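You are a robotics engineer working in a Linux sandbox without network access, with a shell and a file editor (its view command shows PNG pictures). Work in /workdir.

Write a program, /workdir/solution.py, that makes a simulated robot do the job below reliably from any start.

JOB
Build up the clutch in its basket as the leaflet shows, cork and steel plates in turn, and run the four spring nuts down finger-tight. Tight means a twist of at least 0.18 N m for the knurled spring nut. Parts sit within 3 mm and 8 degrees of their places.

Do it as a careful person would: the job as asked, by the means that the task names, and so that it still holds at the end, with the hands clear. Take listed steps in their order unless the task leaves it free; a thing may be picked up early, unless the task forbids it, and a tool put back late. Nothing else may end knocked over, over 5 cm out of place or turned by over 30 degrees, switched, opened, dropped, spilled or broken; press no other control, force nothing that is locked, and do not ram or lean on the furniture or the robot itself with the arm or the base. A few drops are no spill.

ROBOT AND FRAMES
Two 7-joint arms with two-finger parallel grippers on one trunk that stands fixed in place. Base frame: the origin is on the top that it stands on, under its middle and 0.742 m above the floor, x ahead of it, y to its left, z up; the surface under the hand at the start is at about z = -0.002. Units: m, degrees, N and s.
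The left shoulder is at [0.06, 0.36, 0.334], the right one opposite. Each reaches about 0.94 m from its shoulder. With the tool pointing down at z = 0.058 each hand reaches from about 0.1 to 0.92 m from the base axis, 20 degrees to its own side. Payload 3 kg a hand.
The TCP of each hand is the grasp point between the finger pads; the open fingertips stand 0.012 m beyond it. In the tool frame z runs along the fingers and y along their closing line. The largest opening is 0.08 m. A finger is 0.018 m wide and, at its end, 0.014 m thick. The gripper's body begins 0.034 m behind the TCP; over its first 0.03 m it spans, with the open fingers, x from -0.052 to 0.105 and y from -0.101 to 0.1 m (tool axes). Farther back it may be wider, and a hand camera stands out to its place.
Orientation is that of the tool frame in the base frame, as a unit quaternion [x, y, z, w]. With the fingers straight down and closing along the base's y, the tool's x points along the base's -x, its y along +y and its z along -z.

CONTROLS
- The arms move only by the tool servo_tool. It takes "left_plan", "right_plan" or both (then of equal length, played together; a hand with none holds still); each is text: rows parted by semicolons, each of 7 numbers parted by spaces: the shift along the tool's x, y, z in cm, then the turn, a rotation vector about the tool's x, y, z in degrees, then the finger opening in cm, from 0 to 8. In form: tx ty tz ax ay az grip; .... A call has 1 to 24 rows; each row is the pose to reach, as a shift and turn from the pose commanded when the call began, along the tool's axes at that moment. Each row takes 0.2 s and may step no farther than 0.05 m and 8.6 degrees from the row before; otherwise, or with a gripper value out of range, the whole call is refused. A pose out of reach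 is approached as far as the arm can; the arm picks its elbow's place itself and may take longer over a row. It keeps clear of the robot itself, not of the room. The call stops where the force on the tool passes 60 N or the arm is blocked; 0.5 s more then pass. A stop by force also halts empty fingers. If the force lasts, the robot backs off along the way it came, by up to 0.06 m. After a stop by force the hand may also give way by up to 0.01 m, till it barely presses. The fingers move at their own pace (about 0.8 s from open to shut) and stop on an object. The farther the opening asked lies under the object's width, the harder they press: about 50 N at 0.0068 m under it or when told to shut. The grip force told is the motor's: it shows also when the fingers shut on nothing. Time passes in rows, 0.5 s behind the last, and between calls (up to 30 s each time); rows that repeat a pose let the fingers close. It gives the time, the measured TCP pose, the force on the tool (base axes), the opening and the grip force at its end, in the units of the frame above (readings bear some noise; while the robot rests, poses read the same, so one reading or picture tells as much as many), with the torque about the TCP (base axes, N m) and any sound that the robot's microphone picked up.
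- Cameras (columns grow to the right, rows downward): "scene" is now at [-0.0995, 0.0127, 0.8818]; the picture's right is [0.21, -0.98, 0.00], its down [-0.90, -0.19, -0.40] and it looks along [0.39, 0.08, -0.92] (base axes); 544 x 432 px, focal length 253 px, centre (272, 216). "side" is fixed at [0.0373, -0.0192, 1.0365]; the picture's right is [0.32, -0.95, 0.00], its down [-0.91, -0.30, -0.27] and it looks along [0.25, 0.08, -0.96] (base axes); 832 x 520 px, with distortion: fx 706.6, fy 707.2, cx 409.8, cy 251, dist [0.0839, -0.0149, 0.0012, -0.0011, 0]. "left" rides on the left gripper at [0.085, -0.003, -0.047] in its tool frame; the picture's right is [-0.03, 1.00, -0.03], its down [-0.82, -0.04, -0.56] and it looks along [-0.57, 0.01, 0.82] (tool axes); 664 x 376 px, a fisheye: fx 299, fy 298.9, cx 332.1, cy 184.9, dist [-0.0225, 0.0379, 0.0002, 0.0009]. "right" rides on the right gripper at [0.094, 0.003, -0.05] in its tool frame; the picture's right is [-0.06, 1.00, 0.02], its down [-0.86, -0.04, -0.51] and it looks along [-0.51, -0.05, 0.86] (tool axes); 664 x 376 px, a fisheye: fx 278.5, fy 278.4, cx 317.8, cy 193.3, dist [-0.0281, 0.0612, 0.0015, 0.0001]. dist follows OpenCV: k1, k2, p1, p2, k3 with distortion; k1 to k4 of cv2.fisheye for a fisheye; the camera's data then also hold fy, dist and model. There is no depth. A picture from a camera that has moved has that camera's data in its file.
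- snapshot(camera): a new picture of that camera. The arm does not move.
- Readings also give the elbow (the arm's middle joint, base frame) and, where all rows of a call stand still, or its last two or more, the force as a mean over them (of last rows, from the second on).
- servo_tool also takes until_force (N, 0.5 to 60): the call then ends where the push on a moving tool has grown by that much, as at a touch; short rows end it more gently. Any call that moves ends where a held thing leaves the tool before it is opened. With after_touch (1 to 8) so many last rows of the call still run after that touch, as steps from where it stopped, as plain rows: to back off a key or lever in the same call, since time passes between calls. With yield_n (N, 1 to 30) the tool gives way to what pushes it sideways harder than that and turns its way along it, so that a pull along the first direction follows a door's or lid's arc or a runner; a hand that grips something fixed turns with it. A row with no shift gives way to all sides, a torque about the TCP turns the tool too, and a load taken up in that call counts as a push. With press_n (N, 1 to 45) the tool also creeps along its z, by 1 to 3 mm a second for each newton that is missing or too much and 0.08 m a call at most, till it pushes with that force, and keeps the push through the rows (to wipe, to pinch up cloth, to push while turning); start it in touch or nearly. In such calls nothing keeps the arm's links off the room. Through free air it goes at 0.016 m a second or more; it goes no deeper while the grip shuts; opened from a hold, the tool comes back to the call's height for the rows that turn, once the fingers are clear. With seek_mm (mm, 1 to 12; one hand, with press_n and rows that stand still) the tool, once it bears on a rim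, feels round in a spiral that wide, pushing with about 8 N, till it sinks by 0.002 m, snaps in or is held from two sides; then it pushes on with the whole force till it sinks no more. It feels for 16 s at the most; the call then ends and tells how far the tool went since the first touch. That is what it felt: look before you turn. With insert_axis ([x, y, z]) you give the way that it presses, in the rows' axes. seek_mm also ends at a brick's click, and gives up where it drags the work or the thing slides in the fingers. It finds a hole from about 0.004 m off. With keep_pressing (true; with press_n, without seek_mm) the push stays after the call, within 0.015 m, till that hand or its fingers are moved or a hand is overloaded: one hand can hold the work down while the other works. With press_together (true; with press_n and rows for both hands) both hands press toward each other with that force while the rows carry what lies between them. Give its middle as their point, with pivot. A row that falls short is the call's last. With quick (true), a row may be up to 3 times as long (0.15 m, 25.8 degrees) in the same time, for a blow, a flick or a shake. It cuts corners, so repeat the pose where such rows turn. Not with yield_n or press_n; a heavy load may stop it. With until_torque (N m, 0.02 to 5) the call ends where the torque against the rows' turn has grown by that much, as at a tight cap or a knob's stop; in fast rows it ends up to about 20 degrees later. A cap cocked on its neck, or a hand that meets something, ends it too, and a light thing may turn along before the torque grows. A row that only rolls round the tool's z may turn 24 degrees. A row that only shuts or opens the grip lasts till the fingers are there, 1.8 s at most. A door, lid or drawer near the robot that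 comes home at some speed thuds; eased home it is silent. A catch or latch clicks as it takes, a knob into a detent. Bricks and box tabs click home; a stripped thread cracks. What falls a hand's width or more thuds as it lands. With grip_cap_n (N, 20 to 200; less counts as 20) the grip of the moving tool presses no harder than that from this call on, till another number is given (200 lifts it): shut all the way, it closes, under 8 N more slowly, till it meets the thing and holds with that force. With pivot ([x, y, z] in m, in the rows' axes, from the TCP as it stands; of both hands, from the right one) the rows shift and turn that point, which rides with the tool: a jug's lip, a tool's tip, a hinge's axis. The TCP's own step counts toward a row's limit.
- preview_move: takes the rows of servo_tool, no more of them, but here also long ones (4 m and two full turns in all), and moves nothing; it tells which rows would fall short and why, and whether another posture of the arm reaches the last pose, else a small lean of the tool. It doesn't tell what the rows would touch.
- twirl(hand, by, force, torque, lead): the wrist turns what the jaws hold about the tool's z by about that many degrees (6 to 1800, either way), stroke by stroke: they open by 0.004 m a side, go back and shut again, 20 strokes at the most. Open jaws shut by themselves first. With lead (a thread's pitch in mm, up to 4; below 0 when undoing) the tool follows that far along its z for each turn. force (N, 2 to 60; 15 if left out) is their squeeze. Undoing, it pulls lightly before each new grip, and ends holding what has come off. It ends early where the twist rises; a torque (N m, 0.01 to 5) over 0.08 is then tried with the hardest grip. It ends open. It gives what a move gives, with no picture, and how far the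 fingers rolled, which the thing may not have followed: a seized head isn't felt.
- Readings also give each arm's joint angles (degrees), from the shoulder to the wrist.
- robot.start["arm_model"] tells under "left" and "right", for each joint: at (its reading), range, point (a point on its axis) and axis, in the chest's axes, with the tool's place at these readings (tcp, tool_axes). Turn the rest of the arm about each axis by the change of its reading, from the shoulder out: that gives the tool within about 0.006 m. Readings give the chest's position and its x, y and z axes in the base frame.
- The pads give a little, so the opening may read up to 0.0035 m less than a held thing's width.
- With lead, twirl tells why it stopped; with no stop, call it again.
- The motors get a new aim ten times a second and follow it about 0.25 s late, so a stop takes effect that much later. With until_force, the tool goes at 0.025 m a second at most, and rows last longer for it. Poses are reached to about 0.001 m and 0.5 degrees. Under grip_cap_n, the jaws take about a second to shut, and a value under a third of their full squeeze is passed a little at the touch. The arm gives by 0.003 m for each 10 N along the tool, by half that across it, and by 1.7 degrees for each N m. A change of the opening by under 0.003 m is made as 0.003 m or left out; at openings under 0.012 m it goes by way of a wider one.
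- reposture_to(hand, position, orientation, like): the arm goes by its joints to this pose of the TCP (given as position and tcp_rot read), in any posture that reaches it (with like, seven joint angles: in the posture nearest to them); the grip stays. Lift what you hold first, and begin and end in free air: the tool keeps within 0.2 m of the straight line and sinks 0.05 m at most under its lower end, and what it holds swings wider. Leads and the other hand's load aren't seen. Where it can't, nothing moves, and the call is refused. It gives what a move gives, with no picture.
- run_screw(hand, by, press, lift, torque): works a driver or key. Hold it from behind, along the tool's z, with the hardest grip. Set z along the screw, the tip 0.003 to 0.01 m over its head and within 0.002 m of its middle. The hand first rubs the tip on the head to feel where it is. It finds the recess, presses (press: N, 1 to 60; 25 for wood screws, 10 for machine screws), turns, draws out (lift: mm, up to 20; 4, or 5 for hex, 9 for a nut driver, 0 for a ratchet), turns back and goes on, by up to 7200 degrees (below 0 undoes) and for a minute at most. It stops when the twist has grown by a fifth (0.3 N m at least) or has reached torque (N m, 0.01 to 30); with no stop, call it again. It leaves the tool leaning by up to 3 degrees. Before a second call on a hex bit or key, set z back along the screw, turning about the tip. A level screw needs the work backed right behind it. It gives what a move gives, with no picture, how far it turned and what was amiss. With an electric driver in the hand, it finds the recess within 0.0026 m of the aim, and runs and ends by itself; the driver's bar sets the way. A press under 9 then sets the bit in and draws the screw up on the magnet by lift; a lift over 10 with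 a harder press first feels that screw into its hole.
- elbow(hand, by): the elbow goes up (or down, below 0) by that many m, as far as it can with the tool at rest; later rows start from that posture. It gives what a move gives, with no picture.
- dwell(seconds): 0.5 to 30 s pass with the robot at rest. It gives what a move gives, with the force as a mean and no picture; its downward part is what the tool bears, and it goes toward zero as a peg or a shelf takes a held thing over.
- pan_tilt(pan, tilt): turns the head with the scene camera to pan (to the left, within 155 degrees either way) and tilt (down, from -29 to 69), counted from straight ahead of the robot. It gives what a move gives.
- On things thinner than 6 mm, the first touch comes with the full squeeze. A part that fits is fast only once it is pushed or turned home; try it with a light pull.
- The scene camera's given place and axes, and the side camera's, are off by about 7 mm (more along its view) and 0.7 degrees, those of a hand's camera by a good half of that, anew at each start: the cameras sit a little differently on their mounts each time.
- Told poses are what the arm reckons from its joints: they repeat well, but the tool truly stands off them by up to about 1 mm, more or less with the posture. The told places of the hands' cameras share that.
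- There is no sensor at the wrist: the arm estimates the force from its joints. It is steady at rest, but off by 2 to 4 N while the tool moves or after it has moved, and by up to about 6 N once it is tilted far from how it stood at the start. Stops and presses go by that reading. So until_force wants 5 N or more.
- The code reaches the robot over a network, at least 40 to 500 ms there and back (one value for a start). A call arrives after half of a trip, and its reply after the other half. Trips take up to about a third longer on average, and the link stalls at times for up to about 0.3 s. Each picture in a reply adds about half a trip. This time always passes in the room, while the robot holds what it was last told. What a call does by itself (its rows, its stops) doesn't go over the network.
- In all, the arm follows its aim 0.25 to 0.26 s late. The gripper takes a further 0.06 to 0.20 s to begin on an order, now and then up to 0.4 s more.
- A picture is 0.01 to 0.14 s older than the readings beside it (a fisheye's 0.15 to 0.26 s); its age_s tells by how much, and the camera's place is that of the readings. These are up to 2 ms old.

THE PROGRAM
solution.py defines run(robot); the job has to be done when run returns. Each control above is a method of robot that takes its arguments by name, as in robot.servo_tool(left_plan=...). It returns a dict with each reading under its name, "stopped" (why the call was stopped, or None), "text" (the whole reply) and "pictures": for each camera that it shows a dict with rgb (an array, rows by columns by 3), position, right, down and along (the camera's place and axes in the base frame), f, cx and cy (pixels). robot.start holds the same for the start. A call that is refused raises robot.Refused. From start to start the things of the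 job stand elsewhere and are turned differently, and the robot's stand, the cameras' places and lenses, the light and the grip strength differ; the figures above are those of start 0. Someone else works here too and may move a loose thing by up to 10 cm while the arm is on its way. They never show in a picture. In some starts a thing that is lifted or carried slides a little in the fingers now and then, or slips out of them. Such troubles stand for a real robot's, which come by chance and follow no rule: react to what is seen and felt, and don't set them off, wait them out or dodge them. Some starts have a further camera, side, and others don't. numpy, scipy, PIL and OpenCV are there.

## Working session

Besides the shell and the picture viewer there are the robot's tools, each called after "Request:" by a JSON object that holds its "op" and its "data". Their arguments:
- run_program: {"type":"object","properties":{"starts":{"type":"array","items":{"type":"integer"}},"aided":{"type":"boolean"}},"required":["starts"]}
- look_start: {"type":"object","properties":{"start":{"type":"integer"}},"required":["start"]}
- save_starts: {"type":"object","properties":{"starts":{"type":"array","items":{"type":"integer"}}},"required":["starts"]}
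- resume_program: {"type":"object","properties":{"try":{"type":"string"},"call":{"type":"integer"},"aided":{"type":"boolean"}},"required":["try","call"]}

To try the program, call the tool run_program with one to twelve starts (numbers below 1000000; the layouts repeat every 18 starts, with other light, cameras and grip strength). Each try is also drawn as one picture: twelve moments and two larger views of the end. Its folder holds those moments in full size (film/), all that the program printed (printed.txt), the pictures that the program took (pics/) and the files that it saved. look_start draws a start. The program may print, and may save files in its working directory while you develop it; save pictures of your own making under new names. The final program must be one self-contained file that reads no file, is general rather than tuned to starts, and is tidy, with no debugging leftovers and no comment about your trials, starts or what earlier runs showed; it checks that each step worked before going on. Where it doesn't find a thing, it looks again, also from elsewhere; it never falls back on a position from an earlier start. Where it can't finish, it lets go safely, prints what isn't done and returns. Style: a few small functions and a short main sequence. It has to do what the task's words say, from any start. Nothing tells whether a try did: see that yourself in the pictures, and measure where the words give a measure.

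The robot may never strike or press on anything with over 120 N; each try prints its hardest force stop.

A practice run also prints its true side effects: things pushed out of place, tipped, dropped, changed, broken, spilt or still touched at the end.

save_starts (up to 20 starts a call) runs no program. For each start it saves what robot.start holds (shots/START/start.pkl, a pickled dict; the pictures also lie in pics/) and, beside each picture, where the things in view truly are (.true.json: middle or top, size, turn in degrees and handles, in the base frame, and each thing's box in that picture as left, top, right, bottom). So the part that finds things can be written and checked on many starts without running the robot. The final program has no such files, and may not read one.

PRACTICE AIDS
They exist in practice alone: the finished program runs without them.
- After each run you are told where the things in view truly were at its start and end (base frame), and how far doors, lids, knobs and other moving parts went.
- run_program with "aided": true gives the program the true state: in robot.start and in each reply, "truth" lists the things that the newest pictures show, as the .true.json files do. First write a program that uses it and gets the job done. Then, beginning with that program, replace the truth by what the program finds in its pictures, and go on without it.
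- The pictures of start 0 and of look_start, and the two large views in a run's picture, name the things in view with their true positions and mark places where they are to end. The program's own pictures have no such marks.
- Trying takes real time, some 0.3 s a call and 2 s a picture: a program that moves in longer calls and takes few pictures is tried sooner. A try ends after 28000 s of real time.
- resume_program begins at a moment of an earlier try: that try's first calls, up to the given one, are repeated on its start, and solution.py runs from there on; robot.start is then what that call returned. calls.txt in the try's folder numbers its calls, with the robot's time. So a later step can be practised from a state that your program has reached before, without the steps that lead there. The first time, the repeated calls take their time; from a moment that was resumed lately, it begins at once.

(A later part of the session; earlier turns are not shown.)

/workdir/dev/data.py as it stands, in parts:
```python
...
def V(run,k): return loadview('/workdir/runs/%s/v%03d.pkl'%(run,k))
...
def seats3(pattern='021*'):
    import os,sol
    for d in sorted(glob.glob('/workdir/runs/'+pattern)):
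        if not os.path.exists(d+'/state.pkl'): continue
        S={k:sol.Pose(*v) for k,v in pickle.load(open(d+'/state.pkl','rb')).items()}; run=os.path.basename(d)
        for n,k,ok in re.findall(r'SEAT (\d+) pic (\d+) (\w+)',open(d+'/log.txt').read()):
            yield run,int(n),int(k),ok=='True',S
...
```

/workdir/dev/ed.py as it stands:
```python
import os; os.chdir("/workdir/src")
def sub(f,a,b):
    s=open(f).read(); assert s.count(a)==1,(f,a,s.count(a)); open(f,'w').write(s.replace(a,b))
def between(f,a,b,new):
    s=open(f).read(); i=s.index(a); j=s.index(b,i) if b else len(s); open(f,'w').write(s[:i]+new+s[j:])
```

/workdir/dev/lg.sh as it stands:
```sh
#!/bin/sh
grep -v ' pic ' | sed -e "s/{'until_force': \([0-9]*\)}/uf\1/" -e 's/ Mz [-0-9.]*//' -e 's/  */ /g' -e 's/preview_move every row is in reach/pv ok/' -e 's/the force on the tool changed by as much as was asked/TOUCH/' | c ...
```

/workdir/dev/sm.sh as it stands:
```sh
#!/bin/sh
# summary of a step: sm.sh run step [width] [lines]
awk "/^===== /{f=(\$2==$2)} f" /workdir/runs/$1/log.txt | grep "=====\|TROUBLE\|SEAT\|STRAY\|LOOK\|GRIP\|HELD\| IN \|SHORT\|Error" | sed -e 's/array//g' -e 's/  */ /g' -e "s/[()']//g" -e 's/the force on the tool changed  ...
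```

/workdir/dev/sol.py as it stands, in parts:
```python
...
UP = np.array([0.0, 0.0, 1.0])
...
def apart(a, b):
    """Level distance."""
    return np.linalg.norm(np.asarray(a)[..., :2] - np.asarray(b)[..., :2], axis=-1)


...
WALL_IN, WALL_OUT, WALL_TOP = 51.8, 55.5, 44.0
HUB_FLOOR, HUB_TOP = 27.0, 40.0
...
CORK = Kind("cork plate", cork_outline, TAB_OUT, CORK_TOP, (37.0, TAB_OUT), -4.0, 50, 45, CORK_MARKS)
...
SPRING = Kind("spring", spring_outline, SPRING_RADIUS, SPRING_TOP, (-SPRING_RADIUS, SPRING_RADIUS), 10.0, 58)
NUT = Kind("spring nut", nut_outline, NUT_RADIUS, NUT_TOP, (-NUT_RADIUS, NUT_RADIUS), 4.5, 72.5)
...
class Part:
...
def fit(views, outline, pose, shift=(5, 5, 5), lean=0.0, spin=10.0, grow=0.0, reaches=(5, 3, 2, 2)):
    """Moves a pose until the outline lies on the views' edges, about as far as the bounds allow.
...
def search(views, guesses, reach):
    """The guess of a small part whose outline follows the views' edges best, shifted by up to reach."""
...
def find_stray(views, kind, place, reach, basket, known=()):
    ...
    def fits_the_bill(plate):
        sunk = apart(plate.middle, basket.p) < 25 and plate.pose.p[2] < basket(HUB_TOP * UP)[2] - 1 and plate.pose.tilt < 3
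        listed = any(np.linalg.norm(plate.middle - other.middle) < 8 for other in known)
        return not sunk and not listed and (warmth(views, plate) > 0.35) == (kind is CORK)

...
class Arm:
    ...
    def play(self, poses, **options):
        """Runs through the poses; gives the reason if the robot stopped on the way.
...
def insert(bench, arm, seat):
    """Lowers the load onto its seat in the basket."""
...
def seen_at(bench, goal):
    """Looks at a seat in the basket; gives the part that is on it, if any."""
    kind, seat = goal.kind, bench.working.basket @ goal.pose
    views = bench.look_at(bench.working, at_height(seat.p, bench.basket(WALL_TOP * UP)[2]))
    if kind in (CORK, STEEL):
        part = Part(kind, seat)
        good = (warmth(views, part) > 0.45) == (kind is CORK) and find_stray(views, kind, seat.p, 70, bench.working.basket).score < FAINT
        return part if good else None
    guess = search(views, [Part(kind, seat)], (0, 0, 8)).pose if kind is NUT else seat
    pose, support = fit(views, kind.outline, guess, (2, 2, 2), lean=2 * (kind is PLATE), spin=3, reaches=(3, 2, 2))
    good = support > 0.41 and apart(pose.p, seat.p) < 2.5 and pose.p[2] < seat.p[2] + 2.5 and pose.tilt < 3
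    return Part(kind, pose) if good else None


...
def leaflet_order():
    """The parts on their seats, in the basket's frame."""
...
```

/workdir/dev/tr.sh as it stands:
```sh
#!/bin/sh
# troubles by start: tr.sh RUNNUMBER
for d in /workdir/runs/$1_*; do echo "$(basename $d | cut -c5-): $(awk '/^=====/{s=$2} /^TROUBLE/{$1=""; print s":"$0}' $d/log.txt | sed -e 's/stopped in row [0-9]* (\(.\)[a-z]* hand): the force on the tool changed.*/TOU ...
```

Request:
{"op": "run_program", "data": {"starts": [56,57,58,59,60,61,62,63,65,67,68,70], "aided": true}}

```text
start 56: the program ran to its end; ended at 2200 s after 989 calls; force stops 0; side effects: none; picture: runs/039_start56/film.png
truly, at the start (base frame, m): cork-lined plate middle [0.274, 0.19, 0.014], turned -100.0 degrees; toothed steel plate middle [0.244, -0.283, 0.013], turned -103.0 degrees; cork-lined plate middle [0.289, 0.342, 0.014], turned -82.0 degrees; toothed steel plate middle [0.394, -0.292, 0.013], turned -98.0 degrees; cork-lined plate middle [0.44, 0.332, 0.014], turned -80.0 degrees; pressure plate middle [0.427, 0.183, 0.021], turned -96.0 degrees; clutch spring middle [0.128, 0.063, 0.004], turned 151.0 degrees; clutch spring middle [0.302, -0.179, 0.019], turned -48.0 degrees; clutch spring middle [0.456, -0.19, 0.004], turned -26.0 degrees; clutch spring middle [0.147, -0.045, 0.004], turned 69.0 degrees; knurled spring nut middle [0.363, 0.017, -0.001], turned 19.0 degrees; knurled spring nut middle [0.409, -0.045, -0.001], turned 40.0 degrees; knurled spring nut middle [0.341, 0.107, -0.001], turned -27.0 degrees; knurled spring nut middle [0.386, -0.383, -0.001], turned 84.0 degrees; clutch pack leaflet middle [0.591, -0.082, 0.129], turned -95.0 degrees; black spacer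 middle [0.362, -0.564, 0.0], turned -146.0 degrees
truly, at the end (base frame, m): cork-lined plate middle [0.262, 0.028, 0.022], turned -49.0 degrees; toothed steel plate middle [0.261, 0.029, 0.025], turned -155.0 degrees; cork-lined plate middle [0.261, 0.028, 0.027], turned -140.0 degrees; toothed steel plate middle [0.262, 0.029, 0.03], turned 55.0 degrees; cork-lined plate middle [0.262, 0.029, 0.032], turned 85.0 degrees; pressure plate middle [0.262, 0.028, 0.042], turned 176.0 degrees; brass thrust button middle [0.262, 0.028, 0.05], turned 159.0 degrees; clutch spring middle [0.29, 0.026, 0.048], turned 162.0 degrees; clutch spring middle [0.259, 0.0, 0.048], turned -37.0 degrees; clutch spring middle [0.264, 0.056, 0.048], turned 148.0 degrees; clutch spring middle [0.234, 0.03, 0.048], turned -175.0 degrees; knurled spring nut middle [0.233, 0.031, 0.064], turned -136.0 degrees; knurled spring nut middle [0.259, 0.0, 0.064], turned -122.0 degrees; knurled spring nut middle [0.29, 0.026, 0.064], turned -157.0 degrees; knurled spring nut middle [0.264, 0.057, 0.064], turned -69.0 degrees
1 troubles

start 57: the program ran to its end; ended at 2096 s after 1113 calls; force stops 1, the hardest at 60 N; side effects: none; picture: runs/039_start57/film.png
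truly, at the start (base frame, m): cork-lined plate middle [0.267, 0.243, 0.018], turned -79.0 degrees; toothed steel plate middle [0.28, -0.246, 0.017], turned -86.0 degrees; cork-lined plate middle [0.25, 0.388, 0.018], turned -79.0 degrees; toothed steel plate middle [0.438, -0.234, 0.017], turned -79.0 degrees; cork-lined plate middle [0.387, 0.389, 0.018], turned -86.0 degrees; pressure plate middle [0.422, 0.232, 0.025], turned -76.0 degrees; brass thrust button middle [0.418, -0.017, 0.008], turned -113.0 degrees; clutch spring middle [0.283, -0.11, 0.024], turned 62.0 degrees; clutch spring middle [0.202, -0.172, 0.008], turned -70.0 degrees; clutch spring middle [0.394, 0.099, 0.008], turned -134.0 degrees; clutch spring middle [0.525, -0.228, 0.008], turned 40.0 degrees; knurled spring nut middle [0.21, -0.003, 0.003], turned -122.0 degrees; knurled spring nut middle [0.466, -0.1, 0.019], turned -23.0 degrees; knurled spring nut middle [0.485, -0.31, 0.003], turned -115.0 degrees; knurled spring nut middle [0.346, 0.034, 0.003], turned -63.0 degrees; clutch pack leaflet middle [0.61, 0.054, 0.134], turned -87.0 degrees
truly, at the end (base frame, m): cork-lined plate middle [0.269, 0.065, 0.028], turned 139.0 degrees; toothed steel plate middle [0.268, 0.066, 0.03], turned -146.0 degrees; cork-lined plate middle [0.269, 0.066, 0.033], turned -131.0 degrees; toothed steel plate middle [0.269, 0.066, 0.036], turned 65.0 degrees; cork-lined plate middle [0.269, 0.066, 0.038], turned -41.0 degrees; pressure plate middle [0.269, 0.066, 0.049], turned -176.0 degrees; brass thrust button middle [0.269, 0.065, 0.057], turned -157.0 degrees; clutch spring middle [0.238, 0.064, 0.055], turned 79.0 degrees; clutch spring middle [0.266, 0.095, 0.055], turned -135.0 degrees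; clutch spring middle [0.298, 0.068, 0.055], turned -130.0 degrees; clutch spring middle [0.27, 0.035, 0.055], turned 29.0 degrees; knurled spring nut middle [0.239, 0.063, 0.072], turned 155.0 degrees; knurled spring nut middle [0.267, 0.095, 0.072], turned -90.0 degrees; knurled spring nut middle [0.271, 0.036, 0.072], turned -164.0 degrees; knurled spring nut middle [0.299, 0.068, 0.072], turned -14.0 degrees
2 troubles

start 58: the program ran to its end; ended at 3168 s after 1444 calls; force stops 0; side effects: none; picture: runs/039_start58/film.png
truly, at the start (base frame, m): cork-lined plate middle [0.301, 0.194, 0.017], turned -90.0 degrees; toothed steel plate middle [0.242, -0.297, 0.016], turned -92.0 degrees; cork-lined plate middle [0.305, 0.344, 0.017], turned -102.0 degrees; toothed steel plate middle [0.399, -0.316, 0.016], turned -109.0 degrees; cork-lined plate middle [0.445, 0.293, 0.017], turned -101.0 degrees; pressure plate middle [0.436, 0.174, 0.024], turned -101.0 degrees; brass thrust button middle [0.412, 0.026, 0.007], turned 7.0 degrees; clutch spring middle [0.243, -0.377, 0.007], turned -22.0 degrees; clutch spring middle [0.389, -0.242, 0.004], turned -6.0 degrees; clutch spring middle [0.287, -0.086, 0.007], turned -81.0 degrees; clutch spring middle [0.178, -0.049, 0.007], turned 180.0 degrees; knurled spring nut middle [0.163, -0.2, 0.002], turned -137.0 degrees; knurled spring nut middle [0.136, -0.16, 0.002], turned 74.0 degrees; knurled spring nut middle [0.155, 0.097, 0.002], turned 162.0 degrees; knurled spring nut middle [0.146, -0.003, 0.002], turned -6.0 degrees; clutch pack leaflet middle [0.604, -0.051, 0.135], turned -98.0 degrees
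truly, at the end (base frame, m): cork-lined plate middle [0.283, 0.011, 0.025], turned 128.0 degrees; toothed steel plate middle [0.283, 0.01, 0.028], turned -66.0 degrees; cork-lined plate middle [0.283, 0.01, 0.035], turned -142.0 degrees; toothed steel plate middle [0.284, 0.011, 0.033], turned -157.0 degrees; cork-lined plate middle [0.283, 0.011, 0.03], turned 128.0 degrees; pressure plate middle [0.283, 0.011, 0.045], turned -97.0 degrees; brass thrust button middle [0.283, 0.011, 0.053], turned -131.0 degrees; clutch spring middle [0.286, 0.038, 0.051], turned 46.0 degrees; clutch spring middle [0.28, -0.018, 0.051], turned 105.0 degrees; clutch spring middle [0.256, 0.014, 0.051], turned -13.0 degrees; clutch spring middle [0.311, 0.007, 0.051], turned 112.0 degrees; knurled spring nut middle [0.287, 0.038, 0.067], turned 36.0 degrees; knurled spring nut middle [0.28, -0.017, 0.067], turned -112.0 degrees; knurled spring nut middle [0.311, 0.007, 0.067], turned -141.0 degrees; knurled spring nut middle [0.256, 0.014, 0.067], turned -141.0 degrees
6 troubles

start 59: the program ran to its end; ended at 1829 s after 988 calls; force stops 0; side effects: none; picture: runs/039_start59/film.png
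truly, at the start (base frame, m): cork-lined plate middle [0.257, 0.152, 0.018], turned -89.0 degrees; toothed steel plate middle [0.314, -0.328, 0.017], turned -87.0 degrees; cork-lined plate middle [0.262, 0.286, 0.018], turned -92.0 degrees; toothed steel plate middle [0.439, -0.317, 0.017], turned -87.0 degrees; cork-lined plate middle [0.381, 0.281, 0.018], turned -87.0 degrees; pressure plate middle [0.402, 0.138, 0.025], turned -82.0 degrees; brass thrust button middle [0.224, -0.212, 0.007], turned -150.0 degrees; clutch spring middle [0.53, -0.256, 0.007], turned 115.0 degrees; clutch spring middle [0.533, -0.358, 0.007], turned 154.0 degrees; clutch spring middle [0.434, -0.077, 0.007], turned -149.0 degrees; clutch spring middle [0.471, -0.129, 0.022], turned 46.0 degrees; knurled spring nut middle [0.246, 0.039, 0.003], turned -95.0 degrees; knurled spring nut middle [0.368, 0.046, 0.003], turned 93.0 degrees; knurled spring nut middle [0.44, 0.018, 0.003], turned 119.0 degrees; knurled spring nut middle [0.376, -0.003, 0.003], turned -42.0 degrees; clutch pack leaflet middle [0.619, 0.004, 0.128], turned -86.0 degrees
truly, at the end (base frame, m): cork-lined plate middle [0.293, -0.018, 0.026], turned -176.0 degrees; toothed steel plate middle [0.292, -0.019, 0.028], turned -26.0 degrees; cork-lined plate middle [0.293, -0.018, 0.031], turned 139.0 degrees; toothed steel plate middle [0.293, -0.019, 0.033], turned -57.0 degrees; cork-lined plate middle [0.293, -0.019, 0.036], turned 139.0 degrees; pressure plate middle [0.293, -0.018, 0.046], turned -176.0 degrees; brass thrust button middle [0.293, -0.019, 0.053], turned -116.0 degrees; clutch spring middle [0.291, 0.009, 0.051], turned -166.0 degrees; clutch spring middle [0.295, -0.047, 0.051], turned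 -97.0 degrees; clutch spring middle [0.321, -0.017, 0.051], turned 141.0 degrees; clutch spring middle [0.265, -0.02, 0.051], turned -51.0 degrees; knurled spring nut middle [0.321, -0.017, 0.067], turned -99.0 degrees; knurled spring nut middle [0.265, -0.02, 0.067], turned 10.0 degrees; knurled spring nut middle [0.291, 0.009, 0.067], turned 179.0 degrees; knurled spring nut middle [0.295, -0.046, 0.067], turned 24.0 degrees
3 troubles

start 60: the program ran to its end; ended at 2038 s after 965 calls; force stops 0; side effects: none; picture: runs/039_start60/film.png
truly, at the start (base frame, m): cork-lined plate middle [0.296, 0.17, 0.014], turned -82.0 degrees; toothed steel plate middle [0.289, -0.314, 0.013], turned -83.0 degrees; cork-lined plate middle [0.308, 0.312, 0.014], turned -90.0 degrees; toothed steel plate middle [0.464, -0.314, 0.013], turned -85.0 degrees; cork-lined plate middle [0.438, 0.304, 0.014], turned -93.0 degrees; pressure plate middle [0.428, 0.165, 0.021], turned -97.0 degrees; brass thrust button middle [0.461, -0.057, 0.004], turned 60.0 degrees; clutch spring middle [0.403, -0.175, 0.02], turned -167.0 degrees; clutch spring middle [0.215, -0.095, 0.004], turned 5.0 degrees; clutch spring middle [0.341, -0.087, 0.004], turned -150.0 degrees; clutch spring middle [0.307, -0.134, 0.02], turned 56.0 degrees; knurled spring nut middle [0.227, 0.021, -0.001], turned 157.0 degrees; knurled spring nut middle [0.462, 0.035, -0.001], turned 94.0 degrees; knurled spring nut middle [0.191, 0.062, -0.001], turned -170.0 degrees; knurled spring nut middle [0.207, -0.152, -0.001], turned 77.0 degrees; clutch pack leaflet middle [0.641, 0.013, 0.134], turned -89.0 degrees
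truly, at the end (base frame, m): cork-lined plate middle [0.304, -0.002, 0.023], turned -134.0 degrees; toothed steel plate middle [0.304, -0.003, 0.026], turned -89.0 degrees; cork-lined plate middle [0.303, -0.001, 0.029], turned -134.0 degrees; toothed steel plate middle [0.303, -0.002, 0.031], turned -148.0 degrees; cork-lined plate middle [0.304, -0.002, 0.034], turned -44.0 degrees; pressure plate middle [0.304, -0.001, 0.044], turned 1.0 degrees; brass thrust button middle [0.303, -0.001, 0.052], turned 61.0 degrees; clutch spring middle [0.304, -0.031, 0.05], turned -166.0 degrees; clutch spring middle [0.275, -0.003, 0.05], turned -11.0 degrees; clutch spring middle [0.333, -0.001, 0.05], turned -149.0 degrees; clutch spring middle [0.303, 0.028, 0.05], turned 148.0 degrees; knurled spring nut middle [0.333, -0.002, 0.067], turned -136.0 degrees; knurled spring nut middle [0.303, 0.027, 0.067], turned 19.0 degrees; knurled spring nut middle [0.274, -0.003, 0.067], turned -74.0 degrees; knurled spring nut middle [0.304, -0.032, 0.067], turned -146.0 degrees
1 troubles

start 61: the program ran to its end; ended at 1999 s after 1027 calls; force stops 1, the hardest at 60 N; side effects: none; picture: runs/039_start61/film.png
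truly, at the start (base frame, m): cork-lined plate middle [0.259, 0.249, 0.011], turned -83.0 degrees; toothed steel plate middle [0.241, -0.231, 0.01], turned -91.0 degrees; cork-lined plate middle [0.27, 0.377, 0.011], turned -93.0 degrees; toothed steel plate middle [0.374, -0.23, 0.01], turned -88.0 degrees; cork-lined plate middle [0.405, 0.395, 0.011], turned -91.0 degrees; pressure plate middle [0.415, 0.244, 0.018], turned -88.0 degrees; brass thrust button middle [0.312, 0.017, 0.001], turned -106.0 degrees; clutch spring middle [0.263, -0.073, 0.016], turned -65.0 degrees; clutch spring middle [0.205, -0.309, 0.001], turned 156.0 degrees; clutch spring middle [0.46, 0.016, 0.001], turned 21.0 degrees; clutch spring middle [0.471, -0.025, 0.001], turned 89.0 degrees; knurled spring nut middle [0.391, 0.085, -0.004], turned 69.0 degrees; knurled spring nut middle [0.169, -0.077, -0.004], turned -101.0 degrees; knurled spring nut middle [0.386, 0.131, -0.004], turned 145.0 degrees; knurled spring nut middle [0.327, 0.123, -0.004], turned 75.0 degrees; clutch pack leaflet middle [0.586, 0.077, 0.125], turned -91.0 degrees
truly, at the end (base frame, m): cork-lined plate middle [0.259, 0.083, 0.019], turned -46.0 degrees; toothed steel plate middle [0.259, 0.082, 0.022], turned -31.0 degrees; cork-lined plate middle [0.259, 0.083, 0.025], turned 134.0 degrees; toothed steel plate middle [0.259, 0.083, 0.027], turned -120.0 degrees; cork-lined plate middle [0.26, 0.082, 0.03], turned -135.0 degrees; pressure plate middle [0.26, 0.082, 0.04], turned -92.0 degrees; brass thrust button middle [0.26, 0.082, 0.047], turned 162.0 degrees; clutch spring middle [0.231, 0.083, 0.045], turned -83.0 degrees; clutch spring middle [0.26, 0.111, 0.045], turned 141.0 degrees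; clutch spring middle [0.288, 0.082, 0.045], turned -176.0 degrees; clutch spring middle [0.259, 0.054, 0.045], turned 178.0 degrees; knurled spring nut middle [0.288, 0.082, 0.062], turned 88.0 degrees; knurled spring nut middle [0.26, 0.111, 0.062], turned 87.0 degrees; knurled spring nut middle [0.259, 0.054, 0.062], turned -126.0 degrees; knurled spring nut middle [0.231, 0.083, 0.062], turned -161.0 degrees
3 troubles

start 62: the program ran to its end; ended at 2476 s after 1259 calls; force stops 0; side effects: none; picture: runs/039_start62/film.png
truly, at the start (base frame, m): cork-lined plate middle [0.278, 0.178, 0.018], turned -83.0 degrees; toothed steel plate middle [0.242, -0.292, 0.017], turned -95.0 degrees; cork-lined plate middle [0.307, 0.337, 0.018], turned -97.0 degrees; toothed steel plate middle [0.376, -0.285, 0.017], turned -99.0 degrees; cork-lined plate middle [0.438, 0.316, 0.018], turned -103.0 degrees; pressure plate middle [0.455, 0.167, 0.025], turned -102.0 degrees; brass thrust button middle [0.462, -0.097, 0.008], turned -25.0 degrees; clutch spring middle [0.469, -0.247, 0.008], turned 116.0 degrees; clutch spring middle [0.337, -0.379, 0.008], turned -15.0 degrees; clutch spring middle [0.391, 0.018, 0.008], turned -106.0 degrees; clutch spring middle [0.379, 0.055, 0.008], turned 46.0 degrees; knurled spring nut middle [0.372, -0.059, 0.003], turned -32.0 degrees; knurled spring nut middle [0.318, -0.21, 0.003], turned -110.0 degrees; knurled spring nut middle [0.166, 0.102, 0.003], turned 30.0 degrees; knurled spring nut middle [0.202, 0.023, 0.003], turned -5.0 degrees; clutch pack leaflet middle [0.602, -0.018, 0.12], turned -100.0 degrees
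truly, at the end (base frame, m): cork-lined plate middle [0.28, 0.024, 0.027], turned -143.0 degrees; toothed steel plate middle [0.28, 0.023, 0.03], turned -157.0 degrees; cork-lined plate middle [0.279, 0.023, 0.032], turned -97.0 degrees; toothed steel plate middle [0.281, 0.023, 0.035], turned 53.0 degrees; cork-lined plate middle [0.28, 0.023, 0.038], turned -52.0 degrees; pressure plate middle [0.28, 0.023, 0.048], turned -98.0 degrees; brass thrust button middle [0.28, 0.023, 0.056], turned 103.0 degrees; clutch spring middle [0.283, 0.053, 0.054], turned -101.0 degrees; clutch spring middle [0.277, -0.006, 0.054], turned -9.0 degrees; clutch spring middle [0.309, 0.019, 0.054], turned -147.0 degrees; clutch spring middle [0.25, 0.026, 0.054], turned 157.0 degrees; knurled spring nut middle [0.309, 0.02, 0.071], turned 147.0 degrees; knurled spring nut middle [0.283, 0.053, 0.071], turned 12.0 degrees; knurled spring nut middle [0.276, -0.006, 0.071], turned -66.0 degrees; knurled spring nut middle [0.251, 0.027, 0.071], turned -46.0 degrees
3 troubles

start 63: the program ran to its end; ended at 2125 s after 999 calls; force stops 0; side effects: none; picture: runs/039_start63/film.png
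truly, at the start (base frame, m): cork-lined plate middle [0.31, 0.205, 0.02], turned -83.0 degrees; toothed steel plate middle [0.294, -0.287, 0.02], turned -88.0 degrees; cork-lined plate middle [0.289, 0.335, 0.02], turned -97.0 degrees; toothed steel plate middle [0.445, -0.294, 0.02], turned -92.0 degrees; cork-lined plate middle [0.442, 0.339, 0.02], turned -85.0 degrees; pressure plate middle [0.446, 0.191, 0.027], turned -90.0 degrees; brass thrust button middle [0.224, -0.113, 0.01], turned 33.0 degrees; clutch spring middle [0.474, 0.052, 0.01], turned 160.0 degrees; clutch spring middle [0.257, -0.035, 0.01], turned -63.0 degrees; clutch spring middle [0.175, -0.187, 0.01], turned 97.0 degrees; clutch spring middle [0.2, -0.009, 0.01], turned 127.0 degrees; knurled spring nut middle [0.169, -0.056, 0.005], turned -5.0 degrees; knurled spring nut middle [0.429, -0.114, 0.02], turned 123.0 degrees; knurled spring nut middle [0.53, -0.205, 0.005], turned -106.0 degrees; knurled spring nut middle [0.171, -0.151, 0.005], turned 1.0 degrees; clutch pack leaflet middle [0.631, 0.018, 0.124], turned -91.0 degrees
truly, at the end (base frame, m): cork-lined plate middle [0.304, 0.025, 0.028], turned 134.0 degrees; toothed steel plate middle [0.305, 0.025, 0.031], turned -32.0 degrees; cork-lined plate middle [0.305, 0.025, 0.033], turned -137.0 degrees; toothed steel plate middle [0.304, 0.025, 0.036], turned -151.0 degrees; cork-lined plate middle [0.305, 0.025, 0.038], turned -46.0 degrees; pressure plate middle [0.305, 0.025, 0.048], turned 89.0 degrees; brass thrust button middle [0.304, 0.025, 0.055], turned 168.0 degrees; clutch spring middle [0.304, -0.004, 0.054], turned -141.0 degrees; clutch spring middle [0.276, 0.025, 0.054], turned -9.0 degrees; clutch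 spring middle [0.306, 0.053, 0.054], turned 112.0 degrees; clutch spring middle [0.332, 0.025, 0.054], turned 65.0 degrees; knurled spring nut middle [0.277, 0.025, 0.069], turned 177.0 degrees; knurled spring nut middle [0.332, 0.024, 0.069], turned -58.0 degrees; knurled spring nut middle [0.305, 0.053, 0.069], turned -48.0 degrees; knurled spring nut middle [0.304, -0.003, 0.069], turned 82.0 degrees
1 troubles

start 65: the program ran to its end; ended at 2877 s after 1643 calls; force stops 0; side effects: none; picture: runs/039_start65/film.png
truly, at the start (base frame, m): cork-lined plate middle [0.245, 0.264, 0.02], turned -87.0 degrees; toothed steel plate middle [0.276, -0.233, 0.019], turned -92.0 degrees; cork-lined plate middle [0.232, 0.401, 0.02], turned -72.0 degrees; toothed steel plate middle [0.42, -0.23, 0.019], turned -88.0 degrees; cork-lined plate middle [0.386, 0.381, 0.02], turned -77.0 degrees; pressure plate middle [0.382, 0.247, 0.026], turned -79.0 degrees; brass thrust button middle [0.493, -0.205, 0.009], turned -20.0 degrees; clutch spring middle [0.271, -0.114, 0.024], turned 152.0 degrees; clutch spring middle [0.231, 0.003, 0.009], turned 67.0 degrees; clutch spring middle [0.163, -0.001, 0.009], turned -70.0 degrees; clutch spring middle [0.383, 0.164, 0.009], turned -168.0 degrees; knurled spring nut middle [0.272, -0.147, 0.005], turned -74.0 degrees; knurled spring nut middle [0.409, -0.068, 0.019], turned -1.0 degrees; knurled spring nut middle [0.176, -0.1, 0.005], turned 157.0 degrees; knurled spring nut middle [0.351, 0.013, 0.005], turned -84.0 degrees; clutch pack leaflet middle [0.604, 0.105, 0.141], turned -89.0 degrees
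truly, at the end (base frame, m): cork-lined plate middle [0.271, 0.077, 0.027], turned -178.0 degrees; toothed steel plate middle [0.27, 0.077, 0.03], turned -59.0 degrees; cork-lined plate middle [0.271, 0.077, 0.037], turned -134.0 degrees; toothed steel plate middle [0.27, 0.077, 0.035], turned -118.0 degrees; cork-lined plate middle [0.271, 0.078, 0.032], turned -134.0 degrees; pressure plate middle [0.271, 0.077, 0.047], turned -179.0 degrees; brass thrust button middle [0.271, 0.077, 0.054], turned 85.0 degrees; clutch spring middle [0.271, 0.05, 0.053], turned 168.0 degrees; clutch spring middle [0.299, 0.078, 0.053], turned 8.0 degrees; clutch spring middle [0.243, 0.076, 0.053], turned 21.0 degrees; clutch spring middle [0.27, 0.105, 0.053], turned 119.0 degrees; knurled spring nut middle [0.271, 0.05, 0.068], turned -84.0 degrees; knurled spring nut middle [0.243, 0.076, 0.068], turned -88.0 degrees; knurled spring nut middle [0.27, 0.105, 0.068], turned -147.0 degrees; knurled spring nut middle [0.298, 0.078, 0.068], turned -123.0 degrees
7 troubles

start 67: the program ran to its end; ended at 1678 s after 968 calls; force stops 0; side effects: none; picture: runs/039_start67/film.png
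truly, at the start (base frame, m): cork-lined plate middle [0.267, 0.249, 0.013], turned -96.0 degrees; toothed steel plate middle [0.252, -0.231, 0.012], turned -109.0 degrees; cork-lined plate middle [0.271, 0.403, 0.013], turned -77.0 degrees; toothed steel plate middle [0.383, -0.229, 0.012], turned -81.0 degrees; cork-lined plate middle [0.414, 0.381, 0.013], turned -95.0 degrees; pressure plate middle [0.397, 0.26, 0.02], turned -106.0 degrees; brass thrust button middle [0.315, -0.152, 0.003], turned 13.0 degrees; clutch spring middle [0.135, -0.041, 0.003], turned 73.0 degrees; clutch spring middle [0.155, 0.032, 0.003], turned -135.0 degrees; clutch spring middle [0.208, -0.006, 0.003], turned -34.0 degrees; clutch spring middle [0.45, 0.073, 0.003], turned 49.0 degrees; knurled spring nut middle [0.274, -0.083, 0.013], turned -101.0 degrees; knurled spring nut middle [0.385, -0.06, 0.013], turned -171.0 degrees; knurled spring nut middle [0.191, 0.053, -0.002], turned -11.0 degrees; knurled spring nut middle [0.433, 0.117, -0.002], turned 62.0 degrees; clutch pack leaflet middle [0.58, 0.078, 0.121], turned -94.0 degrees
truly, at the end (base frame, m): cork-lined plate middle [0.264, 0.085, 0.021], turned -46.0 degrees; toothed steel plate middle [0.264, 0.085, 0.024], turned -62.0 degrees; cork-lined plate middle [0.264, 0.084, 0.027], turned -137.0 degrees; toothed steel plate middle [0.263, 0.085, 0.029], turned -122.0 degrees; cork-lined plate middle [0.263, 0.084, 0.032], turned -47.0 degrees; pressure plate middle [0.264, 0.085, 0.042], turned -92.0 degrees; brass thrust button middle [0.264, 0.084, 0.049], turned -35.0 degrees; clutch spring middle [0.263, 0.056, 0.047], turned -3.0 degrees; clutch spring middle [0.292, 0.083, 0.047], turned -137.0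 degrees; clutch spring middle [0.235, 0.085, 0.047], turned -36.0 degrees; clutch spring middle [0.264, 0.113, 0.047], turned 108.0 degrees; knurled spring nut middle [0.292, 0.084, 0.064], turned -117.0 degrees; knurled spring nut middle [0.264, 0.114, 0.064], turned 101.0 degrees; knurled spring nut middle [0.235, 0.086, 0.064], turned 53.0 degrees; knurled spring nut middle [0.262, 0.056, 0.064], turned 66.0 degrees
1 troubles

start 68: the program ran to its end; ended at 2030 s after 916 calls; force stops 1, the hardest at 60 N; side effects: none; picture: runs/039_start68/film.png
truly, at the start (base frame, m): cork-lined plate middle [0.331, 0.3, 0.015], turned -95.0 degrees; toothed steel plate middle [0.294, -0.188, 0.014], turned -105.0 degrees; cork-lined plate middle [0.336, 0.442, 0.015], turned -95.0 degrees; toothed steel plate middle [0.422, -0.195, 0.014], turned -86.0 degrees; cork-lined plate middle [0.478, 0.413, 0.015], turned -81.0 degrees; pressure plate middle [0.478, 0.279, 0.022], turned -100.0 degrees; brass thrust button middle [0.208, 0.201, 0.005], turned 173.0 degrees; clutch spring middle [0.336, -0.055, 0.021], turned 162.0 degrees; clutch spring middle [0.453, 0.045, 0.005], turned 153.0 degrees; clutch spring middle [0.246, -0.26, 0.005], turned -107.0 degrees; clutch spring middle [0.168, -0.035, 0.005], turned -30.0 degrees; knurled spring nut middle [0.414, -0.281, 0.0], turned 174.0 degrees; knurled spring nut middle [0.427, 0.089, 0.0], turned -133.0 degrees; knurled spring nut middle [0.274, 0.066, 0.0], turned 137.0 degrees; knurled spring nut middle [0.515, -0.14, 0.0], turned 120.0 degrees; clutch pack leaflet middle [0.63, 0.105, 0.118], turned -96.0 degrees
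truly, at the end (base frame, m): cork-lined plate middle [0.319, 0.127, 0.025], turned -50.0 degrees; toothed steel plate middle [0.319, 0.127, 0.027], turned -155.0 degrees; cork-lined plate middle [0.32, 0.127, 0.03], turned -50.0 degrees; toothed steel plate middle [0.32, 0.127, 0.032], turned -35.0 degrees; cork-lined plate middle [0.32, 0.127, 0.035], turned -140.0 degrees; pressure plate middle [0.319, 0.126, 0.046], turned -95.0 degrees; brass thrust button middle [0.319, 0.126, 0.054], turned -131.0 degrees; clutch spring middle [0.349, 0.124, 0.052], turned -158.0 degrees; clutch spring middle [0.29, 0.129, 0.052], turned 117.0 degrees; clutch spring middle [0.322, 0.157, 0.052], turned -96.0 degrees; clutch spring middle [0.317, 0.097, 0.052], turned -110.0 degrees; knurled spring nut middle [0.322, 0.157, 0.068], turned 165.0 degrees; knurled spring nut middle [0.349, 0.125, 0.068], turned -127.0 degrees; knurled spring nut middle [0.29, 0.13, 0.068], turned 147.0 degrees; knurled spring nut middle [0.317, 0.097, 0.068], turned -179.0 degrees
1 troubles

start 70: the program ran to its end; ended at 2241 s after 1119 calls; force stops 0; side effects: none; picture: runs/039_start70/film.png
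truly, at the start (base frame, m): cork-lined plate middle [0.311, 0.19, 0.015], turned -89.0 degrees; toothed steel plate middle [0.294, -0.279, 0.014], turned -114.0 degrees; cork-lined plate middle [0.31, 0.333, 0.015], turned -107.0 degrees; toothed steel plate middle [0.405, -0.287, 0.014], turned -89.0 degrees; cork-lined plate middle [0.487, 0.343, 0.015], turned -91.0 degrees; pressure plate middle [0.466, 0.171, 0.022], turned -96.0 degrees; brass thrust button middle [0.371, -0.062, 0.005], turned -69.0 degrees; clutch spring middle [0.486, 0.066, 0.005], turned 82.0 degrees; clutch spring middle [0.355, -0.135, 0.02], turned 160.0 degrees; clutch spring middle [0.369, -0.027, 0.005], turned -122.0 degrees; clutch spring middle [0.247, 0.11, 0.005], turned 172.0 degrees; knurled spring nut middle [0.541, -0.216, 0.0], turned 155.0 degrees; knurled spring nut middle [0.298, -0.172, 0.015], turned -40.0 degrees; knurled spring nut middle [0.171, -0.124, 0.0], turned 124.0 degrees; knurled spring nut middle [0.2, 0.079, 0.0], turned -41.0 degrees; clutch pack leaflet middle [0.626, 0.007, 0.12], turned -95.0 degrees
truly, at the end (base frame, m): cork-lined plate middle [0.312, 0.034, 0.023], turned -50.0 degrees; toothed steel plate middle [0.313, 0.034, 0.026], turned -154.0 degrees; cork-lined plate middle [0.313, 0.034, 0.028], turned -140.0 degrees; toothed steel plate middle [0.313, 0.034, 0.031], turned -35.0 degrees; cork-lined plate middle [0.312, 0.034, 0.033], turned -139.0 degrees; pressure plate middle [0.312, 0.034, 0.043], turned -95.0 degrees; brass thrust button middle [0.313, 0.034, 0.051], turned -29.0 degrees; clutch spring middle [0.315, 0.062, 0.049], turned 137.0 degrees; clutch spring middle [0.309, 0.006, 0.049], turned 170.0 degrees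; clutch spring middle [0.284, 0.036, 0.049], turned -172.0 degrees; clutch spring middle [0.34, 0.031, 0.049], turned 166.0 degrees; knurled spring nut middle [0.315, 0.062, 0.065], turned 51.0 degrees; knurled spring nut middle [0.34, 0.032, 0.065], turned -5.0 degrees; knurled spring nut middle [0.31, 0.006, 0.065], turned 69.0 degrees; knurled spring nut middle [0.284, 0.036, 0.065], turned -166.0 degrees
2 troubles
```

```bash
cd /workdir; rm -rf dev/src_039; cp -r src dev/src_039; sh dev/tr.sh 039; for d in runs/039_*; do echo "$(basename $d | cut -c10-) $(grep "grip_cap_n': 200" $d/log.txt | head -1 | sed -e 's/.* w[0-9.]* \([0-9]*\).*/\1/')N $(grep TWIST $d/log.txt | awk '{printf "%d%s ", length($2), substr($2,length($2)-2)}')"; done; grep -B1 "limit at" runs/039_*/log.txt | sh dev/lg.sh | cut -c14-170
```

```text
start56: 14:spring nut slipped out;
start57: 2x0:cork plate slipped out;
start58: 0:cork plate has slid in the fingers;2:cork plate slipped out;6:thrust button slipped out;6:thrust button has moved;9:spring slipped out;10:left hand fell short;
start59: 8:left hand fell short;11: it found no way there; nothing moved;12:spring nut has moved;
start60: 9:spring has moved;
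start61: 4:cork plate is not on its seat;2x9: it found no way there; nothing moved;
start62: 4:cork plate is not on its seat;4: inway;9:spring has moved;
start63: 13:spring nut has moved;
start65: 2:cork plate slipped out;4:cork plate slipped out;4:cork plate is caught;6:thrust button has moved;6: inway;6:thrust button has moved;7:spring is not on its seat;
start67: 13:spring nut has moved;
start68: 12:jaws came off the nut;
start70: 2:jaws missed the cork plate;12:spring nut has moved;
56 47N 14.TT 14.TT 14.TT 14.TT 
57 40N 14.TT 14.TT 14.TT 14.TT 
58 63N 12.TT 13.TT 13.TT 13.TT 
59 41N 13.TT 13.TT 14.TT 13.TT 
60 59N 13.TT 13.TT 13.TT 13.TT 
61 32N 13.TT 13.TT 13.TT 13.TT 
62 32N 21,TT 47,tt 40,Tt 24,TT 
63 40N 13.TT 13.TT 13.TT 13.TT 
65 31N 13.TT 13.TT 12.TT 12.TT 
67 62N 11.TT 12.TT 11.TT 12.TT 
68 64N 13.TT 3... 10.TT 14.TT 13.TT 
70 54N 16.TT 16.TT 16.TT 16.TT 
t57/log.txt- #505 t958 servo l [301.6 103.8 92.9] h-41.1 [ 0.11 -0.04] F [0.9, 1.5, 1.4] w17.0 40.9 [ 29 0 18 165 0 15 6] 
t57/log.txt: #506 t963 servo l uf7 [302.8 103.9 52.3] h-41.1 [ 0.11 -0.04] F [-1.0, -0.6, 2.7] w17.0 40.8 [ 32 10 10 163 -14 7 16] the force on the tool pass

t61/log.txt- #173 t321 servo l [228.1 51.1 85.9] h-45.6 [-0.06 0.15] F [0.1, 2.8, -2.0] w13.3 32.0 [ 45 2 16 164 -3 14 18] 
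t61/log.txt: #174 t326 servo l uf7 [227.6 51.6 47.7] h-45.6 [-0.06 0.15] F [1.4, 2.0, -3.2] w13.3 32.1 [ 50 11 8 163 -15 6 26] the force on the tool passed i

t68/log.txt- #678 t1467 servo l [349. 125.1 81.4] h6.1 [ 0.13 -0.34] F [0.6, 2.5, -0.6] w25.3 0.1 [ 18 6 19 161 -8 14 51] 
t68/log.txt: #679 t1468 servo l {'until_torque': 0.4} [349.1 124.8 81.6] h6.0 [ 0.02 -0.34] F [-0.3, 3.5, -1.1] w16.3 64.0 [ 18 6 19 161 -8 14 51] the force 
```

```bash
cd /workdir && for s in 61 62; do awk '/^===== /{f=($2==4)} f' runs/039_start$s/log.txt | grep -v "preview\| fit " | awk '/HELD/{g=1} g{print; if(++n>7) exit}' | sh dev/lg.sh | cut -c1-175; sh dev/sm.sh 039_start$s 4 150 14 | grep -v "HELD\|=====" | sed -n '4,10p'; echo; done; sh dev/sm.sh 039_start65 7 150 9 | tail -7; grep -B4 "jaws missed" runs/039_start70/log.txt | sh dev/lg.sh | cut -c1-150; sh dev/sm.sh 039_start70 2 150 8 | grep LOOK
```

```text
 #301 t582 servo l uf12 [293.2 115.8 81.6] h-45.3 [0.19 0.17] F [0.2, 2.6, -1.3] w16.2 32.3 [ 15 2 30 167 -3 12 3] 
 #302 t583 servo l [293.9 117. 82.7] h-45.3 [0.19 0.17] F [-0.3, 2.3, -1.8] w16.2 31.8 [ 15 1 30 167 -2 12 2] 
 #303 t588 servo l uf7 [295. 116.7 43.5] h-45.3 [-0.19 -0.17] F [0.0, 3.0, -0.9] w15.9 32.0 [ 26 12 12 164 -31 5 24] TOUCH 
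 IN [-1.39 -0.08 42.68] h-89.8 ax[0.33 0.02] s1.000
 #304 t589 servo l [294.2 116.7 43.7] h-45.3 [-0.19 -0.17] F [0.5, 2.9, -2.3] w36.0 0.1 [ 26 12 12 164 -31 5 24] 
 #305 t590 servo l [294. 116.5 108.3] h-45.4 [-0.26 -0.02] F [0.2, 3.3, -1.8] w36.0 0.2 [ 14 -6 35 167 10 18 -6] 
 #306 t592 servo l [294.7 116.2 190.4] h-45.5 [-0.3 -0.12] F [-0.1, 3.7, -2.6] w80.0 0.1 [ 21 -25 30 166 19 38 -13] 
 STRAY cork [257 80 37] t2 s9.7 from [259.06 82.62 28.6 ]
 SEAT 4 pic 66 False []
TROUBLE the cork plate is not on its seat
 STRAY cork [257 80 37] t1 s10.2 from [259.06 82.62 28.6 ]
 SEAT 4 pic 69 False []
 STRAY cork [257 80 37] t1 s10.3 from [259.63 81.57 -9.56]
 LOOK pic 95 cork [257 80 37] t1 s10.3 -> cork [257 79 36] t1 s10.4 [plate, [ 2.44, 3.9 , -17.47], 0, plate, [ 2.44, 2.9 , -14.47], 0, plate, [ 2.44, 

 #285 t542 servo l uf12 [240.2 -6.8 90.3] h-51.6 [-0.2 -0.16] F [1.6, 0.7, -0.9] w16.8 31.6 [ 48 8 15 154 -7 18 17] 
 #286 t543 servo l [240.3 -6.9 91.7] h-51.4 [-0.2 -0.16] F [1.0, 0.2, -1.1] w16.8 32.0 [ 48 8 15 154 -7 18 17] 
 #287 t548 servo l uf7 [240.3 -6.9 53.4] h-51.6 [-0.2 -0.16] F [-0.3, 1.8, -0.5] w16.8 32.2 [ 51 15 10 153 -14 12 22] TOUCH 
 IN [-0.36 0. 45.2 ] h-90.0 ax[-0.01 -0.06] s1.000
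 #288 t550 servo l [240.3 -6.9 53.4] h-51.6 [-0.2 -0.16] F [0.2, 1.6, -0.7] w36.9 0.0 [ 51 15 10 153 -14 12 22] 
 #289 t551 servo l [240.1 -7.1 117.9] h-51.6 [-0.1 -0.21] F [0.9, 1.1, -1.4] w36.9 0.1 [ 46 2 17 155 -2 23 14] 
 #291 t554 servo l [278.2 34.1 118.5] h-79.9 [0.13 0.34] F [1.6, -0.2, -0.1] w79.5 0.0 [ 42 0 15 158 0 23 -24] 
 STRAY cork [280 25 41] t1 s7.3 from [279.54 24.08 36.54]
 SEAT 4 pic 66 False [plate, [ 0.29, -0.97, -0.23], 0]
TROUBLE the cork plate is not on its seat
 STRAY cork [280 24 41] t0 s7.8 from [279.54 24.08 36.54]
 SEAT 4 pic 69 False [plate, [ 0.29, -0.97, -0.23], 0]
 STRAY cork [278 24 40] t2 s7.4 from [279.71 23.97 -2.82]
 STRAY cork [ 345 -490 -1] t0 s0.0 from [ 344.79 -490.26 -2.82]

 GRIP sprin [231 3 9] t0 s23.9 w14.3 [ 0.11 0.19 21.85] h69.8 ax[0.19 0.13] s1.003
 HELD spring pic 263 [-0.08 -0.38 21.73] h69.8 ax[0.19 0.13] s1.003 [spring, [0.28, 0.06, 0.39], 0]
 IN [27.43 0.14 56.02] h15.2 ax[ 0.02 -0.02] s1.000
 SEAT 7 pic 266 False [spring, [-1.4 , -0.23, -0.25], 0]
TROUBLE the spring is not on its seat
 SEAT 7 pic 269 False [spring, [-1.4 , -0.23, -0.25], 0]
 LOOK pic 294 sprin [297 78 52] t0 s16.6 -> sprin [297 78 53] t0 s17.2 [spring, [-0.15, -0.04, 0.44], 0]
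 #192 t382 servo r [286.3 374.1 35.5] h-151.8 [-0.17 -0.28] F [-0.8, 0.7, 0.0] w26.7 0.1 [ 55 69 30 60 -33 59 -122] 
 #193 t385 servo r uf7 [286.5 373.6 20.9] h-151.6 [-0.14 0.08] F [-0.4, 1.3, -0.5] w26.7 0.0 [ 56 70 30 60 -34 58 -122] 
 #194 t386 servo r {'grip_cap_n': 200} [285.2 375.7 21.1] h-152.7 [0.06 0.25] F [-0.4, 8.7, -1.0] w20.0 54.8 [ 56 70 30 59 -34 58 -121] 
 #195 t388 servo r [285. 375.7 21. ] h-152.6 [0.08 0.14] F [-0.2, 0.2, -1.5] w26.4 0.0 [ 56 70 30 59 -34 58 -122] 
TROUBLE the jaws missed the cork plate
 LOOK pic 45 cork [309 332 14] t0 s14.1 -> cork [309 332 15] t0 s12.9 [plate, [1.36, 0.54, 0.38], 0]
 LOOK pic 74 cork [308 335 14] t0 s13.5 -> cork [307 335 15] t0 s12.9 [plate, [ 0.85, -0. , 0.29], 0]
```

```bash
cd /workdir && python3 - <<'EOF'
import sys; sys.path.insert(0,'dev')
from ed import *
sub('45_find.py','''        sunk = apart(plate.middle, basket.p) < 25 and plate.pose.p[2] < basket(HUB_TOP * UP)[2] - 1 and plate.pose.tilt < 3
''','''        brink = basket((WALL_TOP - 2 if kind is CORK else HUB_TOP - 1) * UP)
        sunk = apart(plate.middle, brink) < 25 and plate.pose.p[2] < brink[2] and plate.pose.tilt < 3
''')
sub('80_build.py','''    guess = search(views, [Part(kind, seat)], (0, 0, 8)).pose if kind is NUT else seat
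''','''    play = {SPRING: (1.6, 1.6, 0), NUT: (0, 0, 8)}
    guess = search(views, [Part(kind, seat)], play[kind]).pose if kind in play else seat
''')
EOF
sh dev/build.sh dev/spy.py dev/test8.py; cd dev; cat > t30.py <<'EOF'
from data import *
import sol
G=sol.leaflet_order(); R={}
def sup(vs,B,g,reach):
    seat=B@g.pose; guess=sol.search(vs,[sol.Part(g.kind,seat)],reach).pose if reach else seat
    P,s=sol.fit(vs,g.kind.outline,guess,(2,2,2),lean=2*(g.kind is sol.PLATE),spin=3,reaches=(3,2,2)); return s,sol.apart(P.p,seat.p),P.p[2]-seat.p[2]
for run,n,k,ok,S in list(seats3('039*'))+list(seats3('036*')):
    if not 4<=n<=10 or not (ok or (run,n)==('039_start65',7)): continue
    vs=[V(run,j) for j in (k-2,k-1,k)]; B=S[vs[0].side]
    for tag,m in (('on',n),('off',n+1)):
        if m<5: continue
        for reach in ([None,(1.6,1.6,0)] if G[m].kind in (sol.SPRING,sol.BUTTON) else [(0,0,8)] if m==11 else [None]):
            R.setdefault((G[m].kind.name,tag,reach),[]).append(sup(vs,B,G[m],reach))
for k,v in sorted(R.items(),key=str):
    v=np.array(v); print(k,len(v),np.percentile(v[:,0],[0,5,50,95,100]),'xy',v[:,1].max().round(1),'z',v[:,2].min().round(1),v[:,2].max().round(1))
EOF
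python3 t30.py
```

```text
('pressure plate', 'off', None) 24 [0.22 0.23 0.31 0.35 0.38] xy 0.7 z -0.0 1.1
('pressure plate', 'on', None) 24 [0.43 0.45 0.48 0.52 0.55] xy 0.7 z -0.6 0.4
('spring nut', 'off', (0, 0, 8)) 24 [0.12 0.18 0.26 0.34 0.37] xy 0.7 z -9.0 8.1
('spring', 'off', (1.6, 1.6, 0)) 98 [0.13 0.15 0.22 0.3  0.32] xy 3.4 z -1.4 1.3
('spring', 'off', None) 98 [0.1  0.14 0.18 0.25 0.31] xy 1.7 z -1.0 1.7
('spring', 'on', (1.6, 1.6, 0)) 98 [0.34 0.53 0.62 0.68 0.7 ] xy 1.5 z -1.5 0.3
('spring', 'on', None) 98 [0.34 0.53 0.62 0.68 0.7 ] xy 1.1 z -1.5 0.3
('thrust button', 'off', (1.6, 1.6, 0)) 24 [0.07 0.07 0.12 0.19 0.24] xy 4.5 z -1.9 0.6
('thrust button', 'off', None) 24 [0.05 0.07 0.1  0.12 0.14] xy 1.6 z -2.2 0.6
('thrust button', 'on', (1.6, 1.6, 0)) 24 [0.46 0.51 0.67 0.74 0.76] xy 1.6 z -1.4 -0.2
('thrust button', 'on', None) 24 [0.46 0.51 0.67 0.74 0.76] xy 1.6 z -1.4 -0.2
```

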